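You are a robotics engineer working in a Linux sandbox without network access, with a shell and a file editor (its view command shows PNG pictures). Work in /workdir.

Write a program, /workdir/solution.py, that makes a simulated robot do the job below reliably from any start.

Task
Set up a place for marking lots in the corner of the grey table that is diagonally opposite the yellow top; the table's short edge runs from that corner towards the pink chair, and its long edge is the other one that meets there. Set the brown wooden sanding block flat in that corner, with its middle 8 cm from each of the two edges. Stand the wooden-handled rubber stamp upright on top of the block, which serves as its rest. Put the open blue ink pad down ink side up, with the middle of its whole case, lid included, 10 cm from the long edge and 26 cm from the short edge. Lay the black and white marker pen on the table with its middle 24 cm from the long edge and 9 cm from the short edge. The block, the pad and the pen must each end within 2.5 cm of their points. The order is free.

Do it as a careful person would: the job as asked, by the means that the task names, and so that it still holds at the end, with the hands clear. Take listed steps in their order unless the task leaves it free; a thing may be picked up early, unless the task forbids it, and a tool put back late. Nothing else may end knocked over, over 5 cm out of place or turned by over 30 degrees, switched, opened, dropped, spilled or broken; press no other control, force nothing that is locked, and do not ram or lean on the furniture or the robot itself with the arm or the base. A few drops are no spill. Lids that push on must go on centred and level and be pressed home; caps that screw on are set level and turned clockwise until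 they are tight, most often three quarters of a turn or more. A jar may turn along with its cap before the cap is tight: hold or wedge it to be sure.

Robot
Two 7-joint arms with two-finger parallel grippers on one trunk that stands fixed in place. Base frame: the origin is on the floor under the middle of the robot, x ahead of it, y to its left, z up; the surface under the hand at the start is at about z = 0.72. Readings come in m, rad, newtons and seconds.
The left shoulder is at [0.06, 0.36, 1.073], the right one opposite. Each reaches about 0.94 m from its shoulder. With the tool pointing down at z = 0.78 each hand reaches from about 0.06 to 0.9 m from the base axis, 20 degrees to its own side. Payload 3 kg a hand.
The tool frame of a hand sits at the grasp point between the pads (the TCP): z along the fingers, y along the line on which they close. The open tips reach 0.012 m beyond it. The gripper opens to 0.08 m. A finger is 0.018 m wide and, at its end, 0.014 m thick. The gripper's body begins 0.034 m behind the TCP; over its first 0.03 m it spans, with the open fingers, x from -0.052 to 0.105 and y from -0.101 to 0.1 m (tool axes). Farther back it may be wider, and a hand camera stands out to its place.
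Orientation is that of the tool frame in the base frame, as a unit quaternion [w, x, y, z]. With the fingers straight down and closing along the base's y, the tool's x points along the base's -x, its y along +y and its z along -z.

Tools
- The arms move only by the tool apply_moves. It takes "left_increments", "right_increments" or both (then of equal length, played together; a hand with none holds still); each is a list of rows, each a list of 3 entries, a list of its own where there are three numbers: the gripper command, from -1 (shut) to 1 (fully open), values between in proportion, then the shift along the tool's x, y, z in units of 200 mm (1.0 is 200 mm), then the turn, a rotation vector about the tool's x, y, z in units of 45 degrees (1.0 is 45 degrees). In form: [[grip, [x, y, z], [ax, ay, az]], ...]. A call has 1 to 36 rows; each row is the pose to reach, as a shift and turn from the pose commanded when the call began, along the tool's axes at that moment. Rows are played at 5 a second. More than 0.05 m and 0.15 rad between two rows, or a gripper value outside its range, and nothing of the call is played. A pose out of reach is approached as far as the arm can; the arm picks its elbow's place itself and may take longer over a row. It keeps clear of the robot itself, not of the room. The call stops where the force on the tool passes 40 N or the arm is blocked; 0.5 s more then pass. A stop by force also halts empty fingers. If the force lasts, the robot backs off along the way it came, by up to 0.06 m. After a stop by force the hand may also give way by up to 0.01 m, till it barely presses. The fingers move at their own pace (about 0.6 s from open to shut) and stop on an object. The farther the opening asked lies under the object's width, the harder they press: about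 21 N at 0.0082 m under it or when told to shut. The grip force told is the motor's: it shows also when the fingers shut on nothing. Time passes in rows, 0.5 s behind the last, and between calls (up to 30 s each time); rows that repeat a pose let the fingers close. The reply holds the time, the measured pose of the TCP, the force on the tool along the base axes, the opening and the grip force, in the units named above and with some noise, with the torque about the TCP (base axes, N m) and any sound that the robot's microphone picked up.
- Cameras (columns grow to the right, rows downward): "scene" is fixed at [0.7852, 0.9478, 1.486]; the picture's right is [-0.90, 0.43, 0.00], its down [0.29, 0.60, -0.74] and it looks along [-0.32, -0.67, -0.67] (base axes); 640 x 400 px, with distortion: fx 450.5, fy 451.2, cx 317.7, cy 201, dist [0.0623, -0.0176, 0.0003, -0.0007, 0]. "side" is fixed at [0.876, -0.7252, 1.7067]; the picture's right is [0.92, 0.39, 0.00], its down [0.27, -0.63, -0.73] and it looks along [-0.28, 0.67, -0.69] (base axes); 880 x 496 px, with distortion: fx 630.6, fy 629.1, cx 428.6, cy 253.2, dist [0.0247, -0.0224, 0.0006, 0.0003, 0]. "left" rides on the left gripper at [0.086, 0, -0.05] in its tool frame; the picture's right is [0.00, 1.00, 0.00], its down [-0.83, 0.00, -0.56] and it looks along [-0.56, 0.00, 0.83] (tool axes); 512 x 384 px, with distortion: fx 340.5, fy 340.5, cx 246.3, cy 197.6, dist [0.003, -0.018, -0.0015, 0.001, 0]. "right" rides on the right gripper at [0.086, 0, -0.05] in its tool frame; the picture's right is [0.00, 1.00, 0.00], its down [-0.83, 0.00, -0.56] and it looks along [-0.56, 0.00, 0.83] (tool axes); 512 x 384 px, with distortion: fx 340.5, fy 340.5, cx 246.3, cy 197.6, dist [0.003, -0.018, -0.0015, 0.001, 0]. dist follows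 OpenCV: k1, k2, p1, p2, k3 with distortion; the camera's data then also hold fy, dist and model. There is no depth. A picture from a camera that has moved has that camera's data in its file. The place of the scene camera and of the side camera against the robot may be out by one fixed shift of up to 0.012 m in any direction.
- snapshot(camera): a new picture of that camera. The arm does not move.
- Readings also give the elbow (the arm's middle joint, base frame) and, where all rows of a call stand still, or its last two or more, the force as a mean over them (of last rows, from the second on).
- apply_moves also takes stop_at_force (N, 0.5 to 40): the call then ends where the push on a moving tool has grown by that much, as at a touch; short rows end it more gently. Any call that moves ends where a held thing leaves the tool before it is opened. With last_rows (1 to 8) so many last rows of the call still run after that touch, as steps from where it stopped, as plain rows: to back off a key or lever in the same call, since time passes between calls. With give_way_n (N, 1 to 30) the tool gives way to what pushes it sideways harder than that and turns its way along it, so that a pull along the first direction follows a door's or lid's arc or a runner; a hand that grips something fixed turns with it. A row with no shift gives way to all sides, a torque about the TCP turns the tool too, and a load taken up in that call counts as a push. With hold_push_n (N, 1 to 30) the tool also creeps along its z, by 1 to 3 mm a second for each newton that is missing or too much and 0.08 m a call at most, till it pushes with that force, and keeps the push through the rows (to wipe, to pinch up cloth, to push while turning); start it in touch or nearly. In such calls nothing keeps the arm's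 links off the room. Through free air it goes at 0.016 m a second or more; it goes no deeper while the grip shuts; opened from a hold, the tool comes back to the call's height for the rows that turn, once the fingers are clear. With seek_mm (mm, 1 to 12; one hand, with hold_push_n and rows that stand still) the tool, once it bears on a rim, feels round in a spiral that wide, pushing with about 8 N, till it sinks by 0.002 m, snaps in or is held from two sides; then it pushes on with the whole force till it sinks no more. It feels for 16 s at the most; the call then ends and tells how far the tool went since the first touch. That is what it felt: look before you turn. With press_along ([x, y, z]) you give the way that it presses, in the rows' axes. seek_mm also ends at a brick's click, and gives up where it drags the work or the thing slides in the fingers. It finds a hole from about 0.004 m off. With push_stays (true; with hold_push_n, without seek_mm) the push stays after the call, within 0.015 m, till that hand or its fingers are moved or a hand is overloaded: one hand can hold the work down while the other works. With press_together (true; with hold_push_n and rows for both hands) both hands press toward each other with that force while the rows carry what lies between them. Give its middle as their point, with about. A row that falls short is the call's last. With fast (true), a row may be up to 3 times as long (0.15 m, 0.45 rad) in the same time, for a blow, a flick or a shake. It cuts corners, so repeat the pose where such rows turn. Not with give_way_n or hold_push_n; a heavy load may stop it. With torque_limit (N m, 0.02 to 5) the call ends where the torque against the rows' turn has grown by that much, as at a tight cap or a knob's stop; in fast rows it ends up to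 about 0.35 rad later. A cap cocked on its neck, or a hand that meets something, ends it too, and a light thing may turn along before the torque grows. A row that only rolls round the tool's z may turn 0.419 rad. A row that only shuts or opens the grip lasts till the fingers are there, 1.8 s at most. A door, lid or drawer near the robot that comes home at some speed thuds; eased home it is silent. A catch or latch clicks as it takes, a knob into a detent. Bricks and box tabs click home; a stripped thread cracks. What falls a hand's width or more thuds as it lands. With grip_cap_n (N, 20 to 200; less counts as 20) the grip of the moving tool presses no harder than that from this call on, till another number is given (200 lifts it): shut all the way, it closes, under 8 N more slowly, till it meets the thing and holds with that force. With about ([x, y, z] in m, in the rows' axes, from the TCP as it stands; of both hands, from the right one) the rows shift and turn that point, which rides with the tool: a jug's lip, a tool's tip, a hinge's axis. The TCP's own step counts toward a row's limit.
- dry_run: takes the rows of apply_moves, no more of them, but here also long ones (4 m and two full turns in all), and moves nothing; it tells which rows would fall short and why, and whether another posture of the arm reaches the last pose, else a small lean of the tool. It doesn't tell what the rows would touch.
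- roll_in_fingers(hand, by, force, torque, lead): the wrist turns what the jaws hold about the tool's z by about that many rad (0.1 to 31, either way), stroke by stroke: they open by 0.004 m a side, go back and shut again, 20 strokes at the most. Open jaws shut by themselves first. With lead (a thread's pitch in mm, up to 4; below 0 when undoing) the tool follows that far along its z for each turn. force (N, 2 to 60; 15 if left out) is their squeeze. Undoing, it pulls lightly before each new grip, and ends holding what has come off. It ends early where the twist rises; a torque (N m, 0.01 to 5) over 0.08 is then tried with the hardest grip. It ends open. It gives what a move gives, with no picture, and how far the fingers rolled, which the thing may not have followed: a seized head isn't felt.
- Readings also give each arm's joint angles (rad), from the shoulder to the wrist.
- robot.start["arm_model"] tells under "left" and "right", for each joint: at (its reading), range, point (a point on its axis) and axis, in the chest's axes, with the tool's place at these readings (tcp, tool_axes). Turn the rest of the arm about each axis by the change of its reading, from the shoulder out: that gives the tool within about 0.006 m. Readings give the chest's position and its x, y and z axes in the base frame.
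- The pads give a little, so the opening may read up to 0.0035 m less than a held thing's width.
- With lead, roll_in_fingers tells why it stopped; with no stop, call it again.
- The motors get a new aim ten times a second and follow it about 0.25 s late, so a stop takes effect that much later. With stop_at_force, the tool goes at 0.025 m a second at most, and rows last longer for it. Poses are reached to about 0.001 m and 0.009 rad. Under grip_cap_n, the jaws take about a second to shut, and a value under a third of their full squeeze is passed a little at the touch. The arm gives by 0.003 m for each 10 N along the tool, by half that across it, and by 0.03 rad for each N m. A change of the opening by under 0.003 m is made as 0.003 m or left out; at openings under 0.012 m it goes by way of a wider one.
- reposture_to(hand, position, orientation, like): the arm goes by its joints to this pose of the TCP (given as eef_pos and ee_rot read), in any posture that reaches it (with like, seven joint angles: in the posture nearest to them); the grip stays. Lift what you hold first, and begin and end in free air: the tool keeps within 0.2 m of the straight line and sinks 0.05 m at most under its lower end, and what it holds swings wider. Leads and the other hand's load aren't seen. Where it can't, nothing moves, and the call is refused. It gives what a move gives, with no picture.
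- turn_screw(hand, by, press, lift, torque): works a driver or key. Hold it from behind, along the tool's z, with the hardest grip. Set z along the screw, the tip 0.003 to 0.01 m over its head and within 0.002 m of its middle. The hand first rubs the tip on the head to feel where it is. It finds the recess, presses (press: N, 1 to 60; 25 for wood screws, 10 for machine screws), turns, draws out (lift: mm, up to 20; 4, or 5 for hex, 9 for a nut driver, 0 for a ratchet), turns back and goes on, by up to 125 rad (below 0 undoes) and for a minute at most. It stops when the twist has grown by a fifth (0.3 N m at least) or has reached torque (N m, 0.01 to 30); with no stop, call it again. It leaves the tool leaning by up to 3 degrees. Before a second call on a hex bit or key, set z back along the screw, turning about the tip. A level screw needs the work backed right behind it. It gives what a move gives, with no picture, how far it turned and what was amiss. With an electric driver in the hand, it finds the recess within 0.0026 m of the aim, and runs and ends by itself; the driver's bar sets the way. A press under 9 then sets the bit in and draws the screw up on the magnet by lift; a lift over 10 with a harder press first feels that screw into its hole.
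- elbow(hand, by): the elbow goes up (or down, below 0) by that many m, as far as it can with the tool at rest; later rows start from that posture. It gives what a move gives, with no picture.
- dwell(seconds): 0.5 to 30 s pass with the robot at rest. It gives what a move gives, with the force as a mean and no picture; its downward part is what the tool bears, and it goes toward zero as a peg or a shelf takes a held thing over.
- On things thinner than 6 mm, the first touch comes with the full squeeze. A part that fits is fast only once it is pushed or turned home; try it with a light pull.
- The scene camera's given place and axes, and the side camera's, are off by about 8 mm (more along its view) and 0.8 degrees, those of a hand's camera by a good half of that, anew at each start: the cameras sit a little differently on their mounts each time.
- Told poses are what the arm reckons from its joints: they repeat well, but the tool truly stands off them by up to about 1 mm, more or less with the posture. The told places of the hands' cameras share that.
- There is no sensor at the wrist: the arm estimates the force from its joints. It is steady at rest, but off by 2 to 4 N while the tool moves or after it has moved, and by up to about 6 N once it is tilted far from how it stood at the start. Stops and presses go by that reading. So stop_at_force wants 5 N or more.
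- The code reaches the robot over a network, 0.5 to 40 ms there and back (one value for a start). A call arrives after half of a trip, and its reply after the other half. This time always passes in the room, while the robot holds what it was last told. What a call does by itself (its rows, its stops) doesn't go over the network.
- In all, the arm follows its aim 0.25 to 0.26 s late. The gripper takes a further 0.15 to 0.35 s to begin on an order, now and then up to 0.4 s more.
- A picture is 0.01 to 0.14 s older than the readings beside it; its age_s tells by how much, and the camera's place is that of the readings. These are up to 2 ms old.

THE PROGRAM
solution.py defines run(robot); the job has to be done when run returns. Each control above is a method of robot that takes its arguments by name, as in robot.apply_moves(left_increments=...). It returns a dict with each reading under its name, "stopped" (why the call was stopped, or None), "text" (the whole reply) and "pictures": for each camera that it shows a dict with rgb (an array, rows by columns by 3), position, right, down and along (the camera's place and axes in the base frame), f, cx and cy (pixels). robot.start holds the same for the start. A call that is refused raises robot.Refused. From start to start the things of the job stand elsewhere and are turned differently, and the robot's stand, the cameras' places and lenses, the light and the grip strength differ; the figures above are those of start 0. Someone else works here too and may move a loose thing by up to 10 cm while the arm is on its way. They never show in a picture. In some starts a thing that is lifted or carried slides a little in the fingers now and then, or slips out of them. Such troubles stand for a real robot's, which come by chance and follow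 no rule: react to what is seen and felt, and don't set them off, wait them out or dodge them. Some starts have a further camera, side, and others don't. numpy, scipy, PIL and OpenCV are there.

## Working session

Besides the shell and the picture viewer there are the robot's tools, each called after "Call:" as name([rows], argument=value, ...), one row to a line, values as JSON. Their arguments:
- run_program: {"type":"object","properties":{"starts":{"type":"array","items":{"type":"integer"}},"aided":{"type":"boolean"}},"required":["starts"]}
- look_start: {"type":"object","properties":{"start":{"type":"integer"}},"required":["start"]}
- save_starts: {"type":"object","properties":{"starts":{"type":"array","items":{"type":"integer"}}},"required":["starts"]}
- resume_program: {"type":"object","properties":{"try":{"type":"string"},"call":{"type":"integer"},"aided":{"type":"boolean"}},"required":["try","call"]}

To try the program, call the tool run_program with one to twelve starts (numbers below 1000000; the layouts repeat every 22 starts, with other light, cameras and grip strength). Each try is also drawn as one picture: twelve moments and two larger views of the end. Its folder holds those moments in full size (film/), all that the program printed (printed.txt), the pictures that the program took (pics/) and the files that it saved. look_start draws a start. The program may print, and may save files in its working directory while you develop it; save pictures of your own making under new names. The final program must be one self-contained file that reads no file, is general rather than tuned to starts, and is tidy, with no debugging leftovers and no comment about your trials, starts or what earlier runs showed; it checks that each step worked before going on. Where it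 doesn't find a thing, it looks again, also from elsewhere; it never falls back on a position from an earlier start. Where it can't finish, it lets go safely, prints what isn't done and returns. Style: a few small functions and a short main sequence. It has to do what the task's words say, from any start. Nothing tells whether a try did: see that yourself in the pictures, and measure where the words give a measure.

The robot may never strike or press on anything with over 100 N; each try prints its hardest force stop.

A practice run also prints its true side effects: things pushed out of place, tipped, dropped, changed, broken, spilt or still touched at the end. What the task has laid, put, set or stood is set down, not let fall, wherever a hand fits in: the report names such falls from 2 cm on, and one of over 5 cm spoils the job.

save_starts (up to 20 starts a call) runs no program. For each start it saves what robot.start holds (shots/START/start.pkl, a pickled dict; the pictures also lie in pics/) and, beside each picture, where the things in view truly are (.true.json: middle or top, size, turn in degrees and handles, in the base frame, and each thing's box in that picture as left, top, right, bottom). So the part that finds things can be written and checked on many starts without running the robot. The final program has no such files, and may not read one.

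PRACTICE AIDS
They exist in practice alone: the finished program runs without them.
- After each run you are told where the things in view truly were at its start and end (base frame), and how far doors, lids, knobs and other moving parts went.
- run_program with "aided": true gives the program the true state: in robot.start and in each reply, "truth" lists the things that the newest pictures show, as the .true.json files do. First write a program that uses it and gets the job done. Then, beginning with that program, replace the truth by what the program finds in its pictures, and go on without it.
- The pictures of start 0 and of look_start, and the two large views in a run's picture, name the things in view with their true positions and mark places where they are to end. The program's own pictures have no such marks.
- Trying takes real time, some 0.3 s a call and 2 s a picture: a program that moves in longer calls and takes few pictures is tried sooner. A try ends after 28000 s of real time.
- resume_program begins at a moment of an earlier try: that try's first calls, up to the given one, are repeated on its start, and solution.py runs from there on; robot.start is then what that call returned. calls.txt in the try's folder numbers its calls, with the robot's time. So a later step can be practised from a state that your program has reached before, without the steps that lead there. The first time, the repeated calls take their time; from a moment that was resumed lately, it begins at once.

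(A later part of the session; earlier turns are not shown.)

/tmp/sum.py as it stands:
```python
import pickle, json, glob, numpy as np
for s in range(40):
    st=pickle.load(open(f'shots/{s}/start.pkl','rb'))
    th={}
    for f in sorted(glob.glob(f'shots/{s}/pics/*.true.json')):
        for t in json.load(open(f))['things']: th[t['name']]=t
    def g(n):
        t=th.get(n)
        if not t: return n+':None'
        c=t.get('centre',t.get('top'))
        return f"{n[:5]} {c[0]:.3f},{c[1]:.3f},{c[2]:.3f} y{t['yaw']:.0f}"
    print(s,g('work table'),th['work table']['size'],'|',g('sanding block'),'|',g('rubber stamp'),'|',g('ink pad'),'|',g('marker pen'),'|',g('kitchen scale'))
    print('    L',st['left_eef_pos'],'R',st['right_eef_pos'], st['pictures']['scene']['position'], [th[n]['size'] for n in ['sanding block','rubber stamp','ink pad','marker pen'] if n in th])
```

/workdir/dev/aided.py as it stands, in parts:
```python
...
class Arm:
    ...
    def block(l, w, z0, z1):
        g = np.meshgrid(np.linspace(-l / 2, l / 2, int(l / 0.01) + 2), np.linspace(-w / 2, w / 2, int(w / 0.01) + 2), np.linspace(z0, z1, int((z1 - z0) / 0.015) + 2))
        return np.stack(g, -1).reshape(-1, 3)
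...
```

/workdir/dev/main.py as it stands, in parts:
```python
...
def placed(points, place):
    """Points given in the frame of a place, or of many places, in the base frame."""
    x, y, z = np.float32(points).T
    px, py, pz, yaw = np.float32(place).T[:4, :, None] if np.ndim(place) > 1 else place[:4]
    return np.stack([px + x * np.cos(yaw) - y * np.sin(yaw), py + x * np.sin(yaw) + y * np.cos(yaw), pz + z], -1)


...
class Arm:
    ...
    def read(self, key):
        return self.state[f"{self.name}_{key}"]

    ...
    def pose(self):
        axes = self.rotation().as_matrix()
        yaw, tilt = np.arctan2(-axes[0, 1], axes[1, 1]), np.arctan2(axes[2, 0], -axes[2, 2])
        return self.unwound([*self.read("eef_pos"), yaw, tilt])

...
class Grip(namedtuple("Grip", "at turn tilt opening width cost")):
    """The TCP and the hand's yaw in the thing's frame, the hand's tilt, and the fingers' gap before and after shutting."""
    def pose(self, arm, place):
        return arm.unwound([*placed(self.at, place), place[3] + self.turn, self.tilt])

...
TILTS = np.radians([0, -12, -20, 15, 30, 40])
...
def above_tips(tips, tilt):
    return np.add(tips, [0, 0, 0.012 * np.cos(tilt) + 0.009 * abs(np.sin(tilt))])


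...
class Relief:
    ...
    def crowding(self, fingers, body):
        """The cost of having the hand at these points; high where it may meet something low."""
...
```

```bash
cd /workdir && cat dev/build.sh && awk 'length>120{print FILENAME": "FNR": "length}' dev/main.py && sed -n 1,360p dev/main.py
```

```text
#!/bin/bash
cd /workdir
if [ "$1" = final ]; then cp dev/main.py solution.py; else cat dev/main.py dev/tail.py $2 > solution.py; fi
cd tmp && python -c "import runpy; runpy.run_path('../solution.py'); print('builds')"
dev/main.py: 1: 122
dev/main.py: 274: 121
dev/main.py: 419: 123
dev/main.py: 455: 124
dev/main.py: 503: 121
"""Sets up a place for marking lots: block, ink pad and pen at their points by the table's corner, the stamp on the block.

Each round surveys the table with the hand cameras and then moves one thing that is not yet in place.
A hand's pose is [x, y, z, yaw, tilt]; a thing's place is [x, y, z, yaw] of the middle of its underside.
"""
from collections import namedtuple
from itertools import product

import cv2
import numpy as np
from scipy.ndimage import minimum_filter
from scipy.spatial.transform import Rotation

TABLE_Z = 0.72
TRAVEL_Z = 0.97
SIZES = {
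    "pen": (0.135, 0.02, 0.018),
    "block": (0.11, 0.062, 0.03),
    "pad": (0.11, 0.144, 0.016),
    "stamp": (0.062, 0.032, 0.078),
}
POINTS = {"block": (0.08, 0.08), "pad": (0.10, 0.26), "pen": (0.24, 0.09)}  # from the long edge, from the short edge
TOLERANCE = 0.015
MAX_ROUNDS = 20

# Poses of the left hand; the right hand takes their mirror images.
PARK = (0.565, 0.6, 1.04, 0, 0)
LOOKOUTS = [(0.7, 0.3, 1.1, 0, 0), (0.56, 0.24, 1.12, 0, 0.21), (0.42, 0.18, 1.12, 0, 0.44)]
OTHER_LOOKOUTS = [(0.7, 0.48, 1.06, 0.4, 0), (0.5, 0.44, 1.1, 0, 0.26),
                  (0.55, 0.1, 1.1, -0.5, 0.17), (0.7, 0.1, 1.05, 0, 0)]


# ---------------------------------------------------------------- geometry

def wrap(angle):
    return (angle + np.pi) % (2 * np.pi) - np.pi


def distance(a, b):
    return np.linalg.norm(a[..., :2] - b[..., :2], axis=-1)


def lattice(low, high, step):
    axes = [np.linspace(a, b, int(np.ceil((b - a) / step - 1e-6)) + 1) for a, b in zip(low, high)]
    return np.stack(np.meshgrid(*axes, indexing="ij"), -1).reshape(-1, len(axes))


def box(length, width, height=0, step=0.003):
    return lattice([-length / 2, -width / 2, 0], [length / 2, width / 2, height], step)


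def footprint(name, margin=0, step=0.003):
    return box(SIZES[name][0] + 2 * margin, SIZES[name][1] + 2 * margin, step=step)


def placed(points, place):
    """Points given in the frame of a place, or of many places, in the base frame."""
    x, y, z = np.float32(points).T
    px, py, pz, yaw = np.float32(place).T[:4, :, None] if np.ndim(place) > 1 else place[:4]
    return np.stack([px + x * np.cos(yaw) - y * np.sin(yaw), py + x * np.sin(yaw) + y * np.cos(yaw), pz + z], -1)


def attitude(pose):
    return Rotation.from_euler("ZY", np.asarray(pose)[..., 3:] + [0, np.pi])


def at_height(pose, z):
    return np.array([*pose[:2], z, *pose[3:]])


def polyline(stops, step, turn):
    """Poses from the first stop on through the others, at most a step and a turn apart."""
    parts = []
    for a, b in zip(stops, stops[1:]):
        count = int(max(np.linalg.norm(b[:3] - a[:3]) / step, np.abs(b[3:] - a[3:]).sum() / turn)) + 1
        parts.append(np.linspace(a, b, count + 1)[1:])
    return np.vstack(parts)


CELL = 0.004
GRID = lattice([-0.2, -0.8, TABLE_Z], [1.4 - CELL, 0.8 - CELL, TABLE_Z], CELL).reshape(400, 400, 3)
ROUND = np.array([[np.cos(angle), np.sin(angle)] for angle in np.radians(np.arange(0, 360, 18))])
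QUARTERS = np.radians([0, 90, 180, 270])


def cells(points):
    """The index into GRID of the cells under these points."""
    index = np.clip(np.rint((points - GRID[0, 0]) / CELL), 0, len(GRID) - 1).astype(int)
    return index[..., 0], index[..., 1]


# ---------------------------------------------------------------- pictures

FINGERTIP = (0.007, 0, 0.012)  # the edge of the shut pads that the hand's camera sees, in the tool frame
PADS_WIDTH = 0.0172

# Ranges of log brightness, log red/green and log blue/green against the table's grey, and the softness of their limits.
COLOURS = {
    "bare": ([-0.6, -0.09, -0.07], [0.25, 0.07, 0.055], 0.04),
    "wood": ([-0.95, 0.06, -0.6], [0.7, 0.42, -0.17], 0.1),
    "ink": ([-1.4, -1.0, 0.25], [0.6, -0.1, 1.0], 0.1),
    "yellow": ([-0.8, 0.0, -1.6], [0.5, 0.35, -0.62], 0.1),
    "pink": ([-0.8, 0.6, 0.4], [0.5, 1.6, 1.3], 0.1),
}


class View:
    """A picture of a hand's camera, as maps of colour classes that can be read at points in space."""

    def __init__(self, picture, fingertip, opening):
        self.lens = np.array([[picture["f"], 0, picture["cx"]], [0, picture["fy"], picture["cy"]], [0, 0, 1]])
        self.axes = np.array([picture["right"], picture["down"], picture["along"]])
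        self.position, self.fingertip, self.opening = np.array(picture["position"]), fingertip, opening
        rgb = cv2.undistort(np.ascontiguousarray(picture["rgb"]), self.lens, np.array(picture["dist"], float))
        self.maps = {"logs": np.log(cv2.GaussianBlur(np.float32(rgb), (0, 0), 1) + 8)}

    def develop(self, grey, tip):
        """Corrects the camera's place by where the fingertip shows, sorts the colours and masks the fingers."""
        self.position = self.fingertip - tip[2] * np.linalg.solve(self.lens, [*tip[:2], 1]) @ self.axes
        red, green, blue = cv2.split(self.maps["logs"] - np.float32(grey))
        colour = np.dstack([(red + green + blue) / 3, red - green, blue - green])
        rows, columns = np.indices(red.shape)
        beside = np.abs(columns - tip[0]) - self.opening / 2 * self.lens[0, 0] / tip[2]
        colour[(rows > tip[1] - 8) & (beside > -14) & (beside < 130)] = np.nan
        colour[:3] = colour[-3:] = colour[:, :4] = colour[:, -4:] = np.nan
        self.maps = {"light": colour[..., 0] / 0.25, "dark": colour[..., 0] / -0.35}
        for name, (low, high, soft) in COLOURS.items():
            self.maps[name] = np.float32(np.clip(np.minimum(colour - low, high - colour).min(-1) / soft + 0.5, 0, 1))
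        return self

    def sample(self, channel, points):
        """The map's values where an array [n, m, 3] of points appears; nan where they can't be seen."""
        image = np.float32(points - self.position) @ np.float32(self.lens @ self.axes).T
        pixels = image[..., :2] / np.maximum(image[..., 2:], 1e-4)
        return cv2.remap(self.maps[channel], pixels, None, cv2.INTER_LINEAR, borderValue=(np.nan,) * 3)


def steepest(profile):
    """Where a profile falls most steeply, to a fraction of a pixel."""
    fall = -np.gradient(profile)
    weights = np.maximum(fall - fall.max() / 2, 1e-9) * (np.abs(np.arange(len(fall)) - fall.argmax()) < 4)
    return np.average(np.arange(len(fall)), weights=weights)


def calibrate(views):
    """The table's grey, and the column, row and depth of the shut pads' tip, dark at the foot of one camera's views."""
    ahead = lattice([0.45, -0.3, TABLE_Z], [0.8, 0.3, TABLE_Z], 0.01)[None]
    grey = np.nanmedian(np.hstack([view.sample("logs", ahead) for view in views])[0], axis=0)
    light = np.max([view.maps["logs"].mean(-1) for view in views], axis=0)
    column = 200 + np.argmin(cv2.blur(light, (55, 15))[348, 200:295])
    row = 265 + steepest(light[265:350, column - 15:column + 15].mean(1))
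    across = light[round(row) + 4:round(row) + 20].mean(0)
    left = column - 50 + steepest(across[column - 50:column])
    right = column + 50 - steepest(across[column + 50:column:-1])
    return grey, np.array([(left + right) / 2, row, PADS_WIDTH * views[0].lens[0, 0] / (right - left)])


def mean_seen(values, unseen):
    count = np.isfinite(values).sum(0)
    return np.float32(np.where(count > 0, np.nansum(values, 0) / np.maximum(count, 1), unseen))


def mosaic(views, channel, height=0.0, unseen=0.0):
    return mean_seen([view.sample(channel, GRID + [0, 0, height]) for view in views], unseen)


# ---------------------------------------------------------------- finding the table and the things

class Table(namedtuple("Table", "corner short long")):
    """The corner opposite the yellow top, and the directions of the two edges that leave it."""

    def place(self, from_long, from_short, turn=0.0):
        x, y = self.corner + from_long * self.short + from_short * self.long
        return np.array([x, y, TABLE_Z, np.arctan2(self.short[1], self.short[0]) + turn])

    def area(self, margin):
        from_long, from_short = ((GRID[..., :2] - self.corner) @ way for way in (self.short, self.long))
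        return (from_long > margin) & (from_long < 0.7) & (from_short > margin) & (from_short < 1.2)


def find_edges(views):
    """The grey top's four edges, square to each other: the length seen, a point on it and the way inward, for each."""
    slopes = np.nan_to_num(np.dstack(np.gradient(mosaic(views, "bare", unseen=np.nan))))
    steep = np.linalg.norm(slopes, axis=-1) > 0.05
    points, slopes = GRID[steep][:, :2], slopes[steep]
    edges = []
    for angle in np.radians(np.arange(0, 360, 0.25)):
        inward = np.array([np.cos(angle), np.sin(angle)])
        votes = np.bincount(((points @ inward + 2) / 0.001).astype(int), slopes @ inward, 4000)
        votes = np.convolve(votes, np.hanning(25), "same") * CELL
        edges.append((votes.max(), ((votes.argmax() + 0.5) * 0.001 - 2) * inward, inward))
    lengths = np.reshape([edge[0] for edge in edges], (4, -1))
    return edges[np.argmax((lengths ** 2).sum(0))::lengths.shape[1]]


def find_table(views):
    """The corner farthest from the yellow top, with the short edge toward the pink chair; None if they don't show."""
    yellow, pink = (GRID[mosaic(views, colour) > 0.6][:, :2] for colour in ("yellow", "pink"))
    edges = find_edges(views)
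    corners = [(a[1] + b[1], a[2], b[2]) for a, b in zip(edges, edges[1:] + edges[:1]) if min(a[0], b[0]) > 0.15]
    if not corners or min(len(yellow), len(pink)) < 30:
        return None
    corner, *ways = max(corners, key=lambda found: distance(found[0], np.median(yellow, 0)))
    return Table(corner, *sorted(ways, key=lambda way: way @ (corner - np.median(pink, 0))))


Outline = namedtuple("Outline", "channel points normals heights")


def rectangle(channel, length, width, heights, middle=(0, 0)):
    points, normals, half = [], [], np.array([length, width]) / 2
    for normal in np.array([[1, 0], [-1, 0], [0, 1], [0, -1]]):
        side = half * normal[::-1]
        for share in np.linspace(-0.7, 0.7, int(np.abs(side).sum() / 0.007) + 1):
            points.append(middle + half * normal + share * side)
            normals.append(normal)
    return Outline(channel, np.array(points), np.array(normals), heights)


KNOB = Outline("wood", 0.016 * ROUND, ROUND, (0.062,))
OUTLINES = {
    "pen": [rectangle("dark", 0.053, 0.019, (0.012,), (0.044, 0)),
            rectangle("light", 0.077, 0.016, (0.012,), (-0.0215, 0))],
    "block": [rectangle("wood", 0.109, 0.06, (0.028, 0.002))],
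    "pad": [rectangle("ink", 0.1, 0.062, (0.011,), (0, -0.036)), rectangle("dark", 0.112, 0.074, (0.005,), (0, 0.035))],
    "stamp": [KNOB, rectangle("wood", 0.062, 0.031, (0.016, 0.003))],
}
LEAST_SCORE = {"pen": 0.62, "block": 0.42, "pad": 0.3, "stamp": 0.38, "knob": 0.42}
LEAST_CLOSE_SCORE = {"pen": 0.62, "block": 0.4, "pad": 0.35, "stamp": 0.42}


def match(views, outlines, places, depths, unseen):
    """For each place, how well the views show these outlines there: near 1 for a clear step of colour all round."""
    scores = []
    for outline in outlines:
        channel, points, normals, heights = outline
        rings = np.vstack([np.c_[points + side * depth * normals, [z] * len(points)]
                           for side, z, depth in product([-1, 1], heights, depths)])
        if outline is KNOB:  # a ball's outline faces the camera
            probes = [places[:, None, :3] + [0, 0, heights[0]] + rings[:, :2] @ view.axes[:2] for view in views]
        else:
            probes = [placed(rings, places)] * len(views)
        values = np.array([view.sample(channel, part) for view, part in zip(views, probes)])
        values = values.reshape(len(views), len(places), 2, len(heights), -1)
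        steps = np.fmax.reduce(values[:, :, 0] - values[:, :, 1], axis=2)
        scores.append(mean_seen(np.clip(steps, -1, 1), unseen).mean(1))
    return (np.mean(scores, 0) + np.min(scores, 0)) / 2


def refine(views, outlines, guess, unseen=0.0, pull=0.0):
    """The best place near a guess, and its score; pull is the cost of each metre away from the guess."""
    place = guess
    for span in 0.008 / 2 ** np.arange(5):
        places = place + lattice([-1, -1, 0, -1], [1, 1, 0, 1], 0.5) * [span, span, 0, 16 * span]
        scores = match(views, outlines, places, (0.0012, 0.003, 0.005), unseen) - pull * distance(places, guess)
        place = places[scores.argmax()]
    return place, scores.max()


def search(views, outlines, area, height=0.0):
    """The best place within an area of GRID, and its score, for a thing that stands that high over the table."""
    first = outlines[0]
    layer = mosaic(views, first.channel, height + first.heights[0])
    scale = np.ptp(first.points, axis=0).min() / CELL / 3
    blobs = np.where(area, cv2.GaussianBlur(layer, (0, 0), scale) - cv2.GaussianBlur(layer, (0, 0), 2 * scale), -9)
    seeds = GRID[::2, ::2].reshape(-1, 3)[np.argsort(-blobs[::2, ::2], axis=None)[:120]]
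    places = np.vstack([np.c_[seeds - placed([*first.points.mean(0), -height], [0, 0, 0, yaw]), [yaw] * len(seeds)]
                        for yaw in np.radians(np.arange(0, 360, 10))])
    best = places[np.argsort(-match(views, outlines, places, (0.006,), 0.0))[:4]]
    return max((refine(views, outlines, place) for place in best), key=lambda found: found[1])


def find_things(cameras, table):
    """The places of the things that stand on the table. The two cameras disagree a little, so each is searched apart."""
    things, area = {}, table.area(-0.01)
    for name in SIZES:
        if name == "stamp" and "block" in things:
            area[cells(placed(footprint("block", 0.01), things["block"]))] = False
        found = [search(views, OUTLINES[name], area) for views in cameras if views]
        best, score = max(found, key=lambda one: one[1])
        if score > LEAST_SCORE[name]:
            agreed = [place for place, score in found if score > LEAST_SCORE[name] and distance(place, best) < 0.015]
            things[name] = np.r_[np.mean(agreed, 0)[:3], best[3]]
    return things


def find_clutter(views, table, things):
    """The cells of the table on which something else lies."""
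    layers = [view.sample("bare", GRID) for view in views]
    for (view, layer), (name, place) in product(zip(views, layers), things.items()):
        rays = placed(box(*np.add(SIZES[name], [0.016, 0.016, 0]), 0.002), place) - view.position
        layer[cells(view.position + rays * (TABLE_Z - view.position[2]) / rays[:, 2:])] = np.nan
    clutter = np.uint8((mean_seen(layers, 1.0) < 0.55) & table.area(0.015))
    contours, _ = cv2.findContours(clutter, cv2.RETR_EXTERNAL, cv2.CHAIN_APPROX_NONE)
    return cv2.morphologyEx(cv2.drawContours(clutter, contours, -1, 1, cv2.FILLED), cv2.MORPH_OPEN, np.ones((5, 5)))


# ---------------------------------------------------------------- the arms

class Arm:
    def __init__(self, robot, name, side):
        self.robot, self.name, self.side = robot, name, side
        self.shoulder = np.array([0.06, 0.36 * side, 1.073])
        self.state, self.opening, self.calibration = robot.start, 0.08, None

    def read(self, key):
        return self.state[f"{self.name}_{key}"]

    def rotation(self):
        return Rotation.from_quat(np.roll(self.read("ee_rot"), -1))

    def pose(self):
        axes = self.rotation().as_matrix()
        yaw, tilt = np.arctan2(-axes[0, 1], axes[1, 1]), np.arctan2(axes[2, 0], -axes[2, 2])
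        return self.unwound([*self.read("eef_pos"), yaw, tilt])

    def mirrored(self, pose):
        return np.multiply(pose, [1, self.side, 1, self.side, 1])

    def bearing(self, pose):
        return np.arctan2(pose[1] - self.shoulder[1], pose[0] - self.shoulder[0])

    def twist(self, pose):
        """How far the last joint is from the middle of its range."""
        return pose[3] - self.bearing(pose) + self.side * np.pi / 4

    def unwound(self, pose):
        return np.add(pose, [0, 0, 0, wrap(self.twist(pose)) - self.twist(pose), 0])

    def stretch(self, pose):
        """The distance from the shoulder to the wrist."""
        span, (yaw, tilt) = pose[:3] - self.shoulder, pose[3:]
        along = -span @ [np.sin(tilt) * np.cos(yaw), np.sin(tilt) * np.sin(yaw), np.cos(tilt)]
        return np.hypot(along - 0.207, np.sqrt(span @ span - along ** 2) - 0.088)

    def reaches(self, pose):
        return (abs(self.twist(pose)) < 2.65
                and all(0.205 < self.stretch(at_height(pose, z)) < 0.712 for z in (pose[2], TRAVEL_Z)))

    def rows(self, poses):
        """The poses as the increments that apply_moves and dry_run take."""
        poses, back = np.array(poses), self.rotation().inv()
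        shifts = back.apply(poses[:, :3] - self.read("eef_pos"))
        turns = (back * attitude(poses)).as_rotvec()
        for last, turn in zip(turns, turns[1:]):
            if np.linalg.norm(turn - last) > np.pi:
                turn *= 1 - 2 * np.pi / np.linalg.norm(turn)
        steps = zip((shifts / 0.2).tolist(), (turns / (np.pi / 4)).tolist())
        return {f"{self.name}_increments": [[self.opening / 0.04 - 1, shift, turn] for shift, turn in steps]}

    def call(self, control, **arguments):
        try:
            self.state = control(**arguments)
        except self.robot.Refused:
            return False
        return not self.state["stopped"]

    def can_follow(self, *stops):
        try:
            return "every row is in reach" in self.robot.dry_run(**self.rows(polyline([self.pose(), *stops], 0.5, 1.0)))
```

```bash
cd /workdir && sed -n 360,720p dev/main.py
```

```text
            return "every row is in reach" in self.robot.dry_run(**self.rows(polyline([self.pose(), *stops], 0.5, 1.0)))
        except self.robot.Refused:
            return False

    def move(self, *stops, step=0.025, **limits):
        """Goes straight from stop to stop; True if it arrived."""
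        path = polyline([self.pose(), *stops], step, 0.12)
        parts = np.array_split(path, (len(path) + 34) // 35)
        return (all(self.call(self.robot.apply_moves, **self.rows([*part, part[-1]]), **limits) for part in parts)
                and np.linalg.norm(self.pose()[:3] - path[-1, :3]) < 0.008)

    def lower(self, pose):
        """Goes down to a pose, slowly at the end, or until it touches something; returns the height that was left."""
        for _ in range(2):
            nearly = at_height(pose, min(pose[2] + 0.014, self.pose()[2]))
            self.move(*np.linspace(nearly, pose, 15), step=0.008, stop_at_force=7)
            if self.pose()[2] - pose[2] < 0.008:
                break
        return self.pose()[2] - pose[2]

    def swing(self, pose):
        bearing = self.bearing(pose)
        elbow_up = [-self.side * bearing, 0.3, 0, 1.8, 0, 1.0, self.side * (pose[3] - bearing)]
        return self.call(self.robot.reposture_to, hand=self.name, position=pose[:3].tolist(),
                         orientation=np.roll(attitude(pose).as_quat(), 1).tolist(), like=elbow_up)

    def travel(self, pose):
        """Rises clear of the table and swings to a pose above it, if need be by way of the middle."""
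        if self.pose()[2] < TRAVEL_Z - 0.01 and not self.move(at_height(self.pose(), TRAVEL_Z)):
            return False
        return self.swing(pose) or (self.swing(self.mirrored(LOOKOUTS[1])) and self.swing(pose))

    def park(self):
        self.travel(self.mirrored(PARK))

    def set_fingers(self, opening):
        self.opening = opening
        self.call(self.robot.apply_moves, **self.rows([self.pose()] * 2))

    def shuts_on(self, width):
        self.set_fingers(0)
        return width / 2 - 0.001 < self.read("grip_width") < width + 0.009

    def snapshot(self):
        picture = self.robot.snapshot(camera=self.name)["pictures"][self.name]
        return View(picture, self.rotation().apply(FINGERTIP) + self.read("eef_pos"), self.read("grip_width"))

    def look_from(self, poses):
        self.set_fingers(0)
        views = [self.snapshot() for pose in poses if self.travel(pose)]
        self.park()
        if views and not self.calibration:
            self.calibration = calibrate(views)
        return [view.develop(*self.calibration) for view in views]


# ---------------------------------------------------------------- planning a move

class Grip(namedtuple("Grip", "at turn tilt opening width cost")):
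    """The TCP and the hand's yaw in the thing's frame, the hand's tilt, and the fingers' gap before and after shutting."""

    def pose(self, arm, place):
        return arm.unwound([*placed(self.at, place), place[3] + self.turn, self.tilt])

    def hand(self):
        """Points on the underside of the open fingers and of the gripper's body, in the frame of the hand's pose."""
        finger = lattice([-0.009, self.opening / 2, 0.012], [0.009, self.opening / 2 + 0.015, 0.012], 0.01)
        body = lattice([-0.052, -0.1, -0.034], [0.105, 0.1, -0.034], 0.015)
        lean = attitude([0, 0, 0, 0, self.tilt])
        return lean.apply(np.vstack([finger, finger * [1, -1, 1]])), lean.apply(body)


TILTS = np.radians([0, -12, -20, 15, 30, 40])
TURNS = np.radians(np.arange(0, 360, 30))
PINCHES = {  # where the fingertips go, the width between them, and the openings to come down with
    "pen": ((0.005, 0, 0.002), 0.016, [0.036, 0.026]),
    "block": ((0, 0, 0.005), 0.062, [0.08]),
    "pad": ((0, -0.035, 0.005), 0.073, [0.08]),
}
TOUCHES = {  # where the shut fingers go to slide a thing: on the block's top, inside the pad's lid
    "block": [(0.042, 0, 0.026), (-0.042, 0, 0.026)],
    "pad": [(0.033, 0.045, -0.002), (-0.033, 0.045, -0.002)],
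}


def above_tips(tips, tilt):
    return np.add(tips, [0, 0, 0.012 * np.cos(tilt) + 0.009 * abs(np.sin(tilt))])


def grips(name):
    """The ways to take a thing; one off its middle costs more. The stamp is held under the bulge of its knob."""
    if name == "stamp":
        return [Grip(attitude([0, 0, 0, turn, tilt]).apply([0, 0, 0.016]) + [0, 0, 0.062], turn, tilt, 0.06, 0.025, 0)
                for tilt, turn in product(TILTS, TURNS)]
    tips, width, openings = PINCHES[name]
    return [Grip(above_tips(tips, tilt) + [x, 0, 0], turn, tilt, opening, width, 60 * abs(x) + 50 * (openings[0] - opening))
            for tilt, turn, x, opening in product(TILTS, [0, np.pi], np.linspace(-0.045, 0.045, 7), openings)]


def touches(name):
    return [Grip(above_tips(tips, tilt), turn, tilt, 0, 0, 0)
            for tips, tilt, turn in product(TOUCHES.get(name, []), TILTS, TURNS)]


class Relief:
    """How high the table is covered by clutter and by the things that stay where they are."""

    def __init__(self, table, things, clutter):
        heights = np.zeros(clutter.shape, np.float32)
        for name, place in things.items():
            parts = [(0.062, 0.032, 0.02), (0.032, 0.032, 0.078)] if name == "stamp" else [SIZES[name]]
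            for length, width, height in parts:
                under = cells(placed(box(length, width, step=CELL / 2), place))
                heights[under] = np.maximum(heights[under], place[2] + height - TABLE_Z)
        self.clutter, self.heights = clutter, cv2.dilate(heights, np.ones((3, 3)))
        rough = cv2.dilate(np.maximum(self.heights, 0.02 * np.float32(clutter)), np.ones((5, 5)))
        self.hazard = rough / 0.02 + 3 * ~table.area(0)
        # Room for a load that sags over low things, yet no more height than a thing may fall from.
        self.safe_z = TABLE_Z + np.interp(rough, [0, 0.016, 0.034, 0.2], [0.016, 0.04, 0.048, 0.214])

    def gap(self, points):
        return (points[:, 2] - TABLE_Z - self.heights[cells(points)]).min()

    def is_free(self, points):
        return self.gap(points) > -0.006

    def crowding(self, fingers, body):
        """The cost of having the hand at these points; high where it may meet something low."""
        if self.gap(fingers) < -0.015 or self.gap(body) < 0.006:
            return np.inf
        under_fingers, under_body = self.clutter[cells(fingers)], self.clutter[cells(body)]
        grazing = under_body * (body[:, 2] < TABLE_Z + 0.042)
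        meeting = 20 * (self.gap(fingers) < -0.003) + 200 * np.sqrt(grazing.mean())
        return meeting + 3 * under_fingers.mean() + under_body.mean()


Plan = namedtuple("Plan", "name arm grip pick put relief")


def pose_cost(arm, pose, hand, relief):
    if not arm.reaches(pose):
        return np.inf
    folded = max(0, 0.35 - arm.stretch(at_height(pose, TRAVEL_Z)))
    return relief.crowding(*(placed(part, pose) for part in hand)) + 0.15 * abs(pose[3]) + 2 * abs(pose[4]) + 10 * folded


def plans_for(name, start, holds, goals, arms, relief, failed):
    """The best few ways to bring a thing by one of the holds from its place to one of the goals, each with its cost."""
    goals = [goal for goal in goals if relief.is_free(placed(footprint(name), goal))]
    options = []
    for grip, arm in product(holds, arms):
        pick, hand = grip.pose(arm, start), grip.hand()
        cost = grip.cost + pose_cost(arm, pick, hand, relief) + abs(pick[1] - arm.shoulder[1])
        cost += sum(3 * (distance(pose, start) < 0.1) + 2 * (np.abs(pose - pick).max() < 0.03) for pose in failed)
        for put in [grip.pose(arm, goal) for goal in goals if cost < np.inf]:
            total = cost + pose_cost(arm, put, hand, relief) + 0.3 * abs(put[3] - pick[3])
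            options.append((total, Plan(name, arm, grip, pick, put, relief)))
    return [option for option in sorted(options, key=lambda option: option[0])[:6] if option[0] < np.inf]


def cheapest_path(costs):
    """One cell of each layer of costs [layer, row, column], near the one before, from the middle to the middle."""
    path, totals = [np.array(costs.shape[1:]) // 2], np.full(costs.shape, np.inf)
    totals[0][tuple(path[0])] = 0
    for layer in range(1, len(costs)):
        totals[layer] = costs[layer] + minimum_filter(totals[layer - 1], (5, 3))
    for total in totals[-2::-1]:
        near = np.clip(path[-1] + lattice([-2, -1], [2, 1], 1).astype(int), 0, np.array(total.shape) - 1)
        path.append(near[total[tuple(near.T)].argmin()])
    return (np.arange(len(costs)), *np.transpose(path[::-1]))


def route(plan):
    """The hand's way with the thing: low, and round whatever the thing must not fall on."""
    name, _, grip, pick, put, relief = plan
    load = placed(footprint(name, step=0.016) - grip.at, [0, 0, 0, -grip.turn])
    dx, dy = (put - pick)[:2] / (distance(put, pick) + 1e-9)
    detours = lattice([-18, -5], [18, 5], 1).reshape(37, 11, 2)  # steps to the side, and steps of yaw
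    straight = np.vstack([pick, polyline([pick, put], 0.02, 0.08)])
    poses = straight[:, None, None] + detours @ [[-0.012 * dy, 0.012 * dx, 0, 0, 0], [0, 0, 0, 0.15, 0]]
    swept = placed(np.vstack([load, grip.hand()[1]]), poses.reshape(-1, 5)).reshape(*poses.shape[:3], -1, 3)
    under = cells(swept)
    poses[..., 2] += (relief.safe_z[under] - swept[..., 2]).max(-1)
    lifts = poses[..., 2] - TABLE_Z - grip.at[2]
    risks = np.sqrt(relief.hazard[under][..., :len(load)].mean(-1)) + 100 * np.maximum(lifts - 0.049, 0)
    way = poses[cheapest_path(risks + 5 * lifts + 0.002 * np.abs(detours).sum(-1))]
    z = np.max([way[:, 2], np.r_[way[1:, 2], put[2] + 0.016], np.r_[pick[2] + 0.016, way[:-1, 2]]], axis=0)
    way[:, 2] = np.minimum(np.maximum.accumulate(z), np.maximum.accumulate(z[::-1])[::-1])
    return way


# ---------------------------------------------------------------- the job

EASY, ASIDE, COVERED, SLIDE = 15, 25, 30, 40  # costs of plans


class Job:
    def __init__(self, robot):
        self.arms = [Arm(robot, "left", 1), Arm(robot, "right", -1)]
        self.table, self.things, self.clutter = None, {}, None
        self.failed, self.slipped = [], set()

    def survey(self):
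        """Finds the table, the things and the clutter; looks from other places too if one is missing or grips fail."""
        cameras = [[], []]
        for lookouts in (LOOKOUTS, OTHER_LOOKOUTS):
            for arm, views in zip(self.arms, cameras):
                views += arm.look_from([arm.mirrored(pose) for pose in lookouts])
            views = sum(cameras, [])
            self.table = self.table or (views and find_table(views))
            if not (views and self.table):
                continue
            self.things = find_things(cameras, self.table)
            block = self.things.get("block")
            if block is not None and distance(self.things.get("stamp", block), block) < 0.1:
                self.find_stamp_on(block)
            self.clutter = find_clutter(views, self.table, self.things)
            if len(self.things) == len(SIZES) and len(self.failed) < 2:
                return

    def find_stamp_on(self, block):
        """Looks at a slant from two sides, so that an upright stamp's knob stands out from the block."""
        views, yaws = [], []
        for turn, arm in product(np.radians([90, -90, 60, -120, 120, -60, 30, -150, 150, -30]), self.arms):
            yaw = block[3] + turn
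            pose = arm.unwound([*placed([-0.14, 0, 0], [*block[:2], TRAVEL_Z, yaw]), yaw, -0.2])
            wanted = len(views) < 2 and all(abs(wrap(yaw - other)) > 1.3 for other in yaws)
            if wanted and arm.reaches(pose) and arm.stretch(pose) > 0.3:
                views += arm.look_from([pose])
                yaws.append(yaw)
        if views:
            place, score = search(views, [KNOB], distance(GRID, block) < 0.05, SIZES["block"][2])
            if score > LEAST_SCORE["knob"]:
                self.things["stamp"] = np.r_[place[:3], block[3]]

    def goals(self, name):
        if name != "stamp":
            return [self.table.place(*POINTS[name], turn) for turn in QUARTERS]
        if not self.in_place("block"):
            return []
        return [self.things["block"] + [0, 0, SIZES["block"][2], turn] for turn in (0, np.pi)]

    def spare_places(self, name, relief):
        """A place near the corner with much room round it, away from the goals; none if the thing is there already."""
        free = relief.hazard == 0
        for point in POINTS.values():
            free &= distance(GRID, self.table.place(*point)) > 0.07
        room = cv2.distanceTransform(np.uint8(free), cv2.DIST_L2, 3) * CELL
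        spot = GRID.reshape(-1, 3)[np.argmax(np.minimum(room, 0.1) - 0.1 * distance(GRID, self.table.corner))]
        return [np.r_[spot, turn] for turn in QUARTERS if distance(spot, self.things[name]) > 0.03]

    def nearer_places(self, name, relief):
        """A free place next to the thing's own, toward the nearer shoulder."""
        places = self.things[name] + np.pad(0.07 * ROUND, ((0, 0), (0, 2)))
        reach = np.min([distance(places, arm.shoulder) for arm in self.arms], axis=0)
        return [places[np.argmin(relief.hazard[cells(placed(footprint(name), places))].mean(1) + 3 * reach)]]

    def in_place(self, name):
        return (name in self.things and name not in self.slipped
                and any(np.linalg.norm((self.things[name] - goal)[:3]) < TOLERANCE for goal in self.goals(name)))

    def undone(self):
        return [name for name in SIZES if not self.in_place(name)]

    def plans(self):
        """First the easy moves to a goal, thing by thing; then awkward ones, and those that set aside or slide."""
        options = []
        for name in [name for name in self.undone() if name in self.things]:
            start, others = self.things[name], {key: place for key, place in self.things.items() if key != name}
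            relief = Relief(self.table, others, self.clutter)
            on_top = name in self.slipped or relief.is_free(placed(footprint(name, -0.01), start))
            for holds, goals, extra in ((grips(name), self.goals(name), 0),
                                        (grips(name), self.spare_places(name, relief), ASIDE),
                                        (touches(name), self.nearer_places(name, relief), SLIDE)):
                for cost, plan in plans_for(name, start, holds, goals, self.arms, relief, self.failed):
                    options.append((max(cost + extra + (0 if on_top else COVERED), EASY), plan))
        return [plan for _, plan in sorted(options, key=lambda option: option[0])]

    def move_one(self):
        """Carries out the best plan that its arm can follow; False if there is none."""
        for plan in self.plans():
            arm, way = plan.arm, [plan.pick, *route(plan)[::4], plan.put, at_height(plan.put, TRAVEL_Z)]
            possible = arm.travel(at_height(plan.pick, TRAVEL_Z)) and arm.can_follow(*way)
            if possible:
                self.carry_out(plan)
            arm.park()
            if possible:
                return True
        return False

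    def carry_out(self, plan):
        name, arm, grip, pick, put, _ = plan
        arm.set_fingers(grip.opening)
        if not self.take(name, arm, grip):
            self.failed.append(pick)
        elif grip.width:
            self.carry(plan._replace(pick=grip.pose(arm, self.things[name])))
        else:
            arm.move(at_height(put, arm.pose()[2]), step=0.006, hold_push_n=5)
        arm.set_fingers(grip.opening)

    def take(self, name, arm, grip):
        """Comes down in stages, making sure at each that the thing is still there, and grips it."""
        for height, leeway in ((0.075, 0.008), (SIZES[name][2] - grip.at[2] + 0.022, 0.016), (0, 0.016)):
            view = arm.snapshot().develop(*arm.calibration)
            place, score = refine([view], OUTLINES[name], self.things[name], unseen=0.4, pull=3)
            if score < LEAST_CLOSE_SCORE[name] or distance(place, self.things[name]) > 0.014:
                return False
            self.things[name] = place
            if arm.lower(grip.pose(arm, place) + [0, 0, height, 0, 0]) > leeway:
                return False
        return arm.shuts_on(grip.width)

    def carry(self, plan):
        """Brings the held thing to its goal and lowers it till it stands; where the way is barred, lowers it there."""
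        name, arm, grip, pick, put, _ = plan
        shallow = np.array([0, 0, arm.pose()[2] - pick[2], 0, 0])
        way, put = route(plan) + shallow, put + shallow
        arrived = arm.move(way[0], step=0.012) and arm.move(*way[1:])
        if not arm.shuts_on(grip.width):
            self.slipped.add(name)
            return
        self.slipped.discard(name)
        for depth in (0.006, 0.04):
            if arm.lower(at_height(put if arrived else arm.pose(), put[2] - depth)) > 0.002:
                break


def run(robot):
    job = Job(robot)
    for arm in job.arms:
        arm.park()
    job.survey()
    for _ in range(MAX_ROUNDS):
        if not job.undone() or not job.move_one():
            break
        job.survey()
    for name in job.undone():
        print(f"Not done: the {name}", "is not in its place." if name in job.things else "was not found.")
    if not job.undone():
        print("Done: all four things are in their places.")
```

```bash
cd /workdir && python - <<'EOF'
p='dev/main.py'
s=open(p).read()
def rep(a,b):
    global s
    assert s.count(a)==1,(a,s.count(a))
    s=s.replace(a,b)
rep('"""Sets up a place for marking lots: block, ink pad and pen at their points by the table\'s corner, the stamp on the block.',
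    '"""Sets up a place for marking lots: block, ink pad and pen by the table\'s corner, and the stamp on the block.')
rep('"""The places of the things that stand on the table. The two cameras disagree a little, so each is searched apart."""',
    '"""The places of the things on the table. The two cameras disagree a little, so each is searched apart."""')
rep('"""The TCP and the hand\'s yaw in the thing\'s frame, the hand\'s tilt, and the fingers\' gap before and after shutting."""',
    '"""The TCP and the hand\'s yaw in the thing\'s frame, the hand\'s tilt, and the fingers\' gap when open and shut."""')
rep('''    return [Grip(above_tips(tips, tilt) + [x, 0, 0], turn, tilt, opening, width, 60 * abs(x) + 50 * (openings[0] - opening))
            for tilt, turn, x, opening in product(TILTS, [0, np.pi], np.linspace(-0.045, 0.045, 7), openings)]''',
'''    return [Grip(above_tips(tips, tilt) + [x, 0, 0], turn, tilt, gap, width, 60 * abs(x) + 50 * (openings[0] - gap))
            for tilt, turn, x, gap in product(TILTS, [0, np.pi], np.linspace(-0.045, 0.045, 7), openings)]''')
rep('''    return relief.crowding(*(placed(part, pose) for part in hand)) + 0.15 * abs(pose[3]) + 2 * abs(pose[4]) + 10 * folded''',
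'''    crowding = relief.crowding(*(placed(part, pose) for part in hand))
    return crowding + 0.15 * abs(pose[3]) + 2 * abs(pose[4]) + 10 * folded''')
open(p,'w').write(s)
EOF
awk 'length>120{print FILENAME": "FNR": "length}' dev/main.py; dev/build.sh; cat dev/tail.py; cat dev/sum.py
```

```text
builds


# ---- development only
import pickle as _pickle, time as _time
_F = open("log.txt", "w"); _SHOTS = []; _T = {}
_N = {"sanding block": "block", "rubber stamp": "stamp", "ink pad": "pad", "marker pen": "pen"}
def log(*a): print(*a, file=_F, flush=True)
def _snapshot(self):
    r = self.robot.snapshot(camera=self.name); picture = r["pictures"][self.name]; pose = self.pose()
    tr = r.get("truth", [])
    for t in tr:
        if t["name"] in _N: _T[_N[t["name"]]] = np.array([*t["centre"][:2], t["foot_top_z"][0], np.radians(t["yaw"]), t["tilt"]])
        if t["name"] == "work table":
            h = np.radians(t["yaw"] + 180); _T["table"] = np.r_[placed([-0.3675, -0.61, 0], np.r_[t["top"], h]), h]
    tag = "close" if self.opening else "side" if pose[2] < 1.0 else "survey"
    _SHOTS.append(dict(tag=tag, arm=self.name, pic=dict(picture), truth=tr, pose=pose, width=self.read("grip_width"), clock=self.state["clock"]))
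    return View(picture, self.rotation().apply(FINGERTIP) + self.read("eef_pos"), self.read("grip_width"))
Arm.snapshot = _snapshot
def _name(outlines): return next((n for n in OUTLINES if OUTLINES[n] is outlines), "knob")
def _err(n, p):
    t = _T.get("stamp" if n == "knob" else n)
    return "%s" % p.round(3) + ("" if t is None else " err %.1f%s" % (1000 * distance(p[:2], t[:2]), " TILT %d" % t[4] if t[4] > 3 else " up" if t[2] > 0.73 else ""))
_search, _refine, _call, _lower, _shuts, _follow = search, refine, Arm.call, Arm.lower, Arm.shuts_on, Arm.can_follow
def search(views, outlines, *a):
    p, s = _search(views, outlines, *a); log("  S", _name(outlines), "%.2f" % s, _err(_name(outlines), p), "n=%d" % len(views)); return p, s
def refine(views, outlines, guess, **k):
    p, s = _refine(views, outlines, guess, **k)
    if k: log("  T", _name(outlines), "%.2f" % s, "shift %.1f" % (1000 * distance(p, guess)), _err(_name(outlines), p), "#%d" % (len(_SHOTS) - 1))
    return p, s
def call(self, control, **k):
    def wrapped(**k):
        try: return control(**k)
        except self.robot.Refused as e: log("  !! refused", self.name, k.get("position"), str(e)[:200]); raise
    ok = _call(self, wrapped, **k)
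    if self.state["stopped"] and "changed by as much" not in self.state["stopped"]: log("  !! stopped", self.name, self.pose().round(3), self.read("grip_width"), self.state["stopped"][:120], self.state["clock"])
    return ok
def lower(self, pose):
    left = _lower(self, pose)
    if left > 0.0015: log("  lower left %.4f" % left, np.round(self.read("wrist_force"), 0))
    return left
def shuts(self, w):
    ok = _shuts(self, w); log("  shut", self.read("grip_width"), "OK" if ok else "!! EMPTY", self.state["clock"]); return ok
def follow(self, *s):
    ok = _follow(self, *s)
    if not ok: log("  !! dry run fails", self.name, s[0].round(3), s[-2].round(3))
    return ok
Arm.call, Arm.lower, Arm.shuts_on, Arm.can_follow = call, lower, shuts, follow
_take, _carry, _survey = Job.take, Job.carry, Job.survey
def take(self, name, arm, grip):
    log("take", name, arm.name, np.round(grip.at, 3), "tilt", np.degrees(grip.tilt).round(), arm.pose().round(2), arm.state["clock"])
    ok = _take(self, name, arm, grip)
    if not ok: log("  !! take failed")
    return ok
def carry(self, plan):
    way = route(plan)
    log("  carry to", plan.put.round(3), "n", len(way), "lift %.3f" % (way[:, 2].max() - TABLE_Z - plan.grip.at[2])); _carry(self, plan)
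def survey(self):
    first = self.table is None; log("survey", max(a.state["clock"] for a in self.arms), "#%d" % len(_SHOTS)); _survey(self)
    if first and self.table:
        log("  table", np.round(self.table.corner, 3), [round(float(1000 * distance(self.table.place(*p)[:2], placed([*p, 0], _T["table"])[:2])), 1) for p in POINTS.values()] if "table" in _T else "", [a.calibration[1].round(3).tolist() for a in self.arms])
    if self.table: log("  undone", self.undone(), {n: round(1000 * distance(self.things[n], self.goals(n)[0])) for n in self.things if self.goals(n) and distance(self.things[n], self.goals(n)[0]) < 0.05})
    if PROBE and self.table and self.in_place("block") and not self.in_place("stamp") and "stamp" in self.things and not _T.get("probed"):
        _T["probed"] = 1; keep = self.things["stamp"]; log("  bare block probe"); self.find_stamp_on(self.things["block"]); self.things["stamp"] = keep
PROBE = False
Job.take, Job.carry, Job.survey = take, carry, survey
_run = run
def run(robot):
    try: _run(robot)
    finally:
        for e in _SHOTS: e["pic"]["rgb"] = cv2.imencode(".png", e["pic"]["rgb"])[1]
        _pickle.dump(_SHOTS, open("shots.pkl", "wb"))
import sys,glob,re,collections,numpy as np
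R=collections.defaultdict(list)
for d in sorted(sum([glob.glob('runs/%s_*'%a) for a in sys.argv[1:] if a[0]!='-'],[]),key=lambda d:(d[5:8],int(d.split('start')[1]))):
    L=open(d+'/log.txt').read().splitlines(); o=[]; pair=[]
    for l in L:
        w=l.split()
        if l.startswith('take'): o.append('%s(%s%s)'%(w[1],w[2][0],'' if 'tilt 0.0' in l else ' t'+re.search(r'tilt (\S+)',l)[1][:-2]))
        if 'lift' in l and float(w[-1])>0.049: o.append('^'+w[-1][3:])
        if '!!' in l and 'EMPTY' not in l: o.append('!!'+('slip' if 'left the tool' in l else 'moved' if 'take failed' in l else l.strip()[3:70]))
        if 'EMPTY' in l and o[-1]!='!!slip': o.append('!!empty')
        if w[0]=='lower' and float(w[2])>0.011: o.append('early%.0f'%(1000*float(w[2])))
        if w[0]=='table' and 'err' in L[1]: o.append('T%.0f'%max(eval(re.findall(r'\[[^\]]*\]',l)[1])))
        if w[0]=='S' and 'n=7' in l and w[1]=='block' and o[-1:]!=['+']: o.append('+')
        if w[0] in 'ST':
            e=re.search(r'err (\S+)',l); e=float(e[1]) if e else 0
            if w[0]=='S' and w[1]!='knob':
                pair.append((float(w[2]),e,d[5:]))
                if len(pair)==2:
                    b=max(pair); R[('S',w[1]+(' WRONG' if b[1]>25 else ''))].append(b)
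                    if min(pair)[1]>25 and b[1]<25: R[('S',w[1]+' margin')].append((b[0]-min(pair)[0],0,d[5:]))
                    pair=[]
            else: R[(w[0],w[1]+(' absent' if e>25 else ''))].append((float(w[2]),e,d[5:]))
    if '-q' not in sys.argv: print(d[5:],' '.join(x for x in o if x),'|',[l for l in L if 'undone' in l][-1].strip()[7:].replace("'",''))
for k,r in sorted(R.items()):
    a=np.array([x[:2] for x in r]); print(*k,len(r),'score',np.percentile(a[:,0],[0,50,100]).round(2),'min@',r[a[:,0].argmin()][2],'max@',r[a[:,0].argmax()][2],'err',np.percentile(a[:,1],[50,100]).round(1),r[a[:,1].argmax()][2])
```

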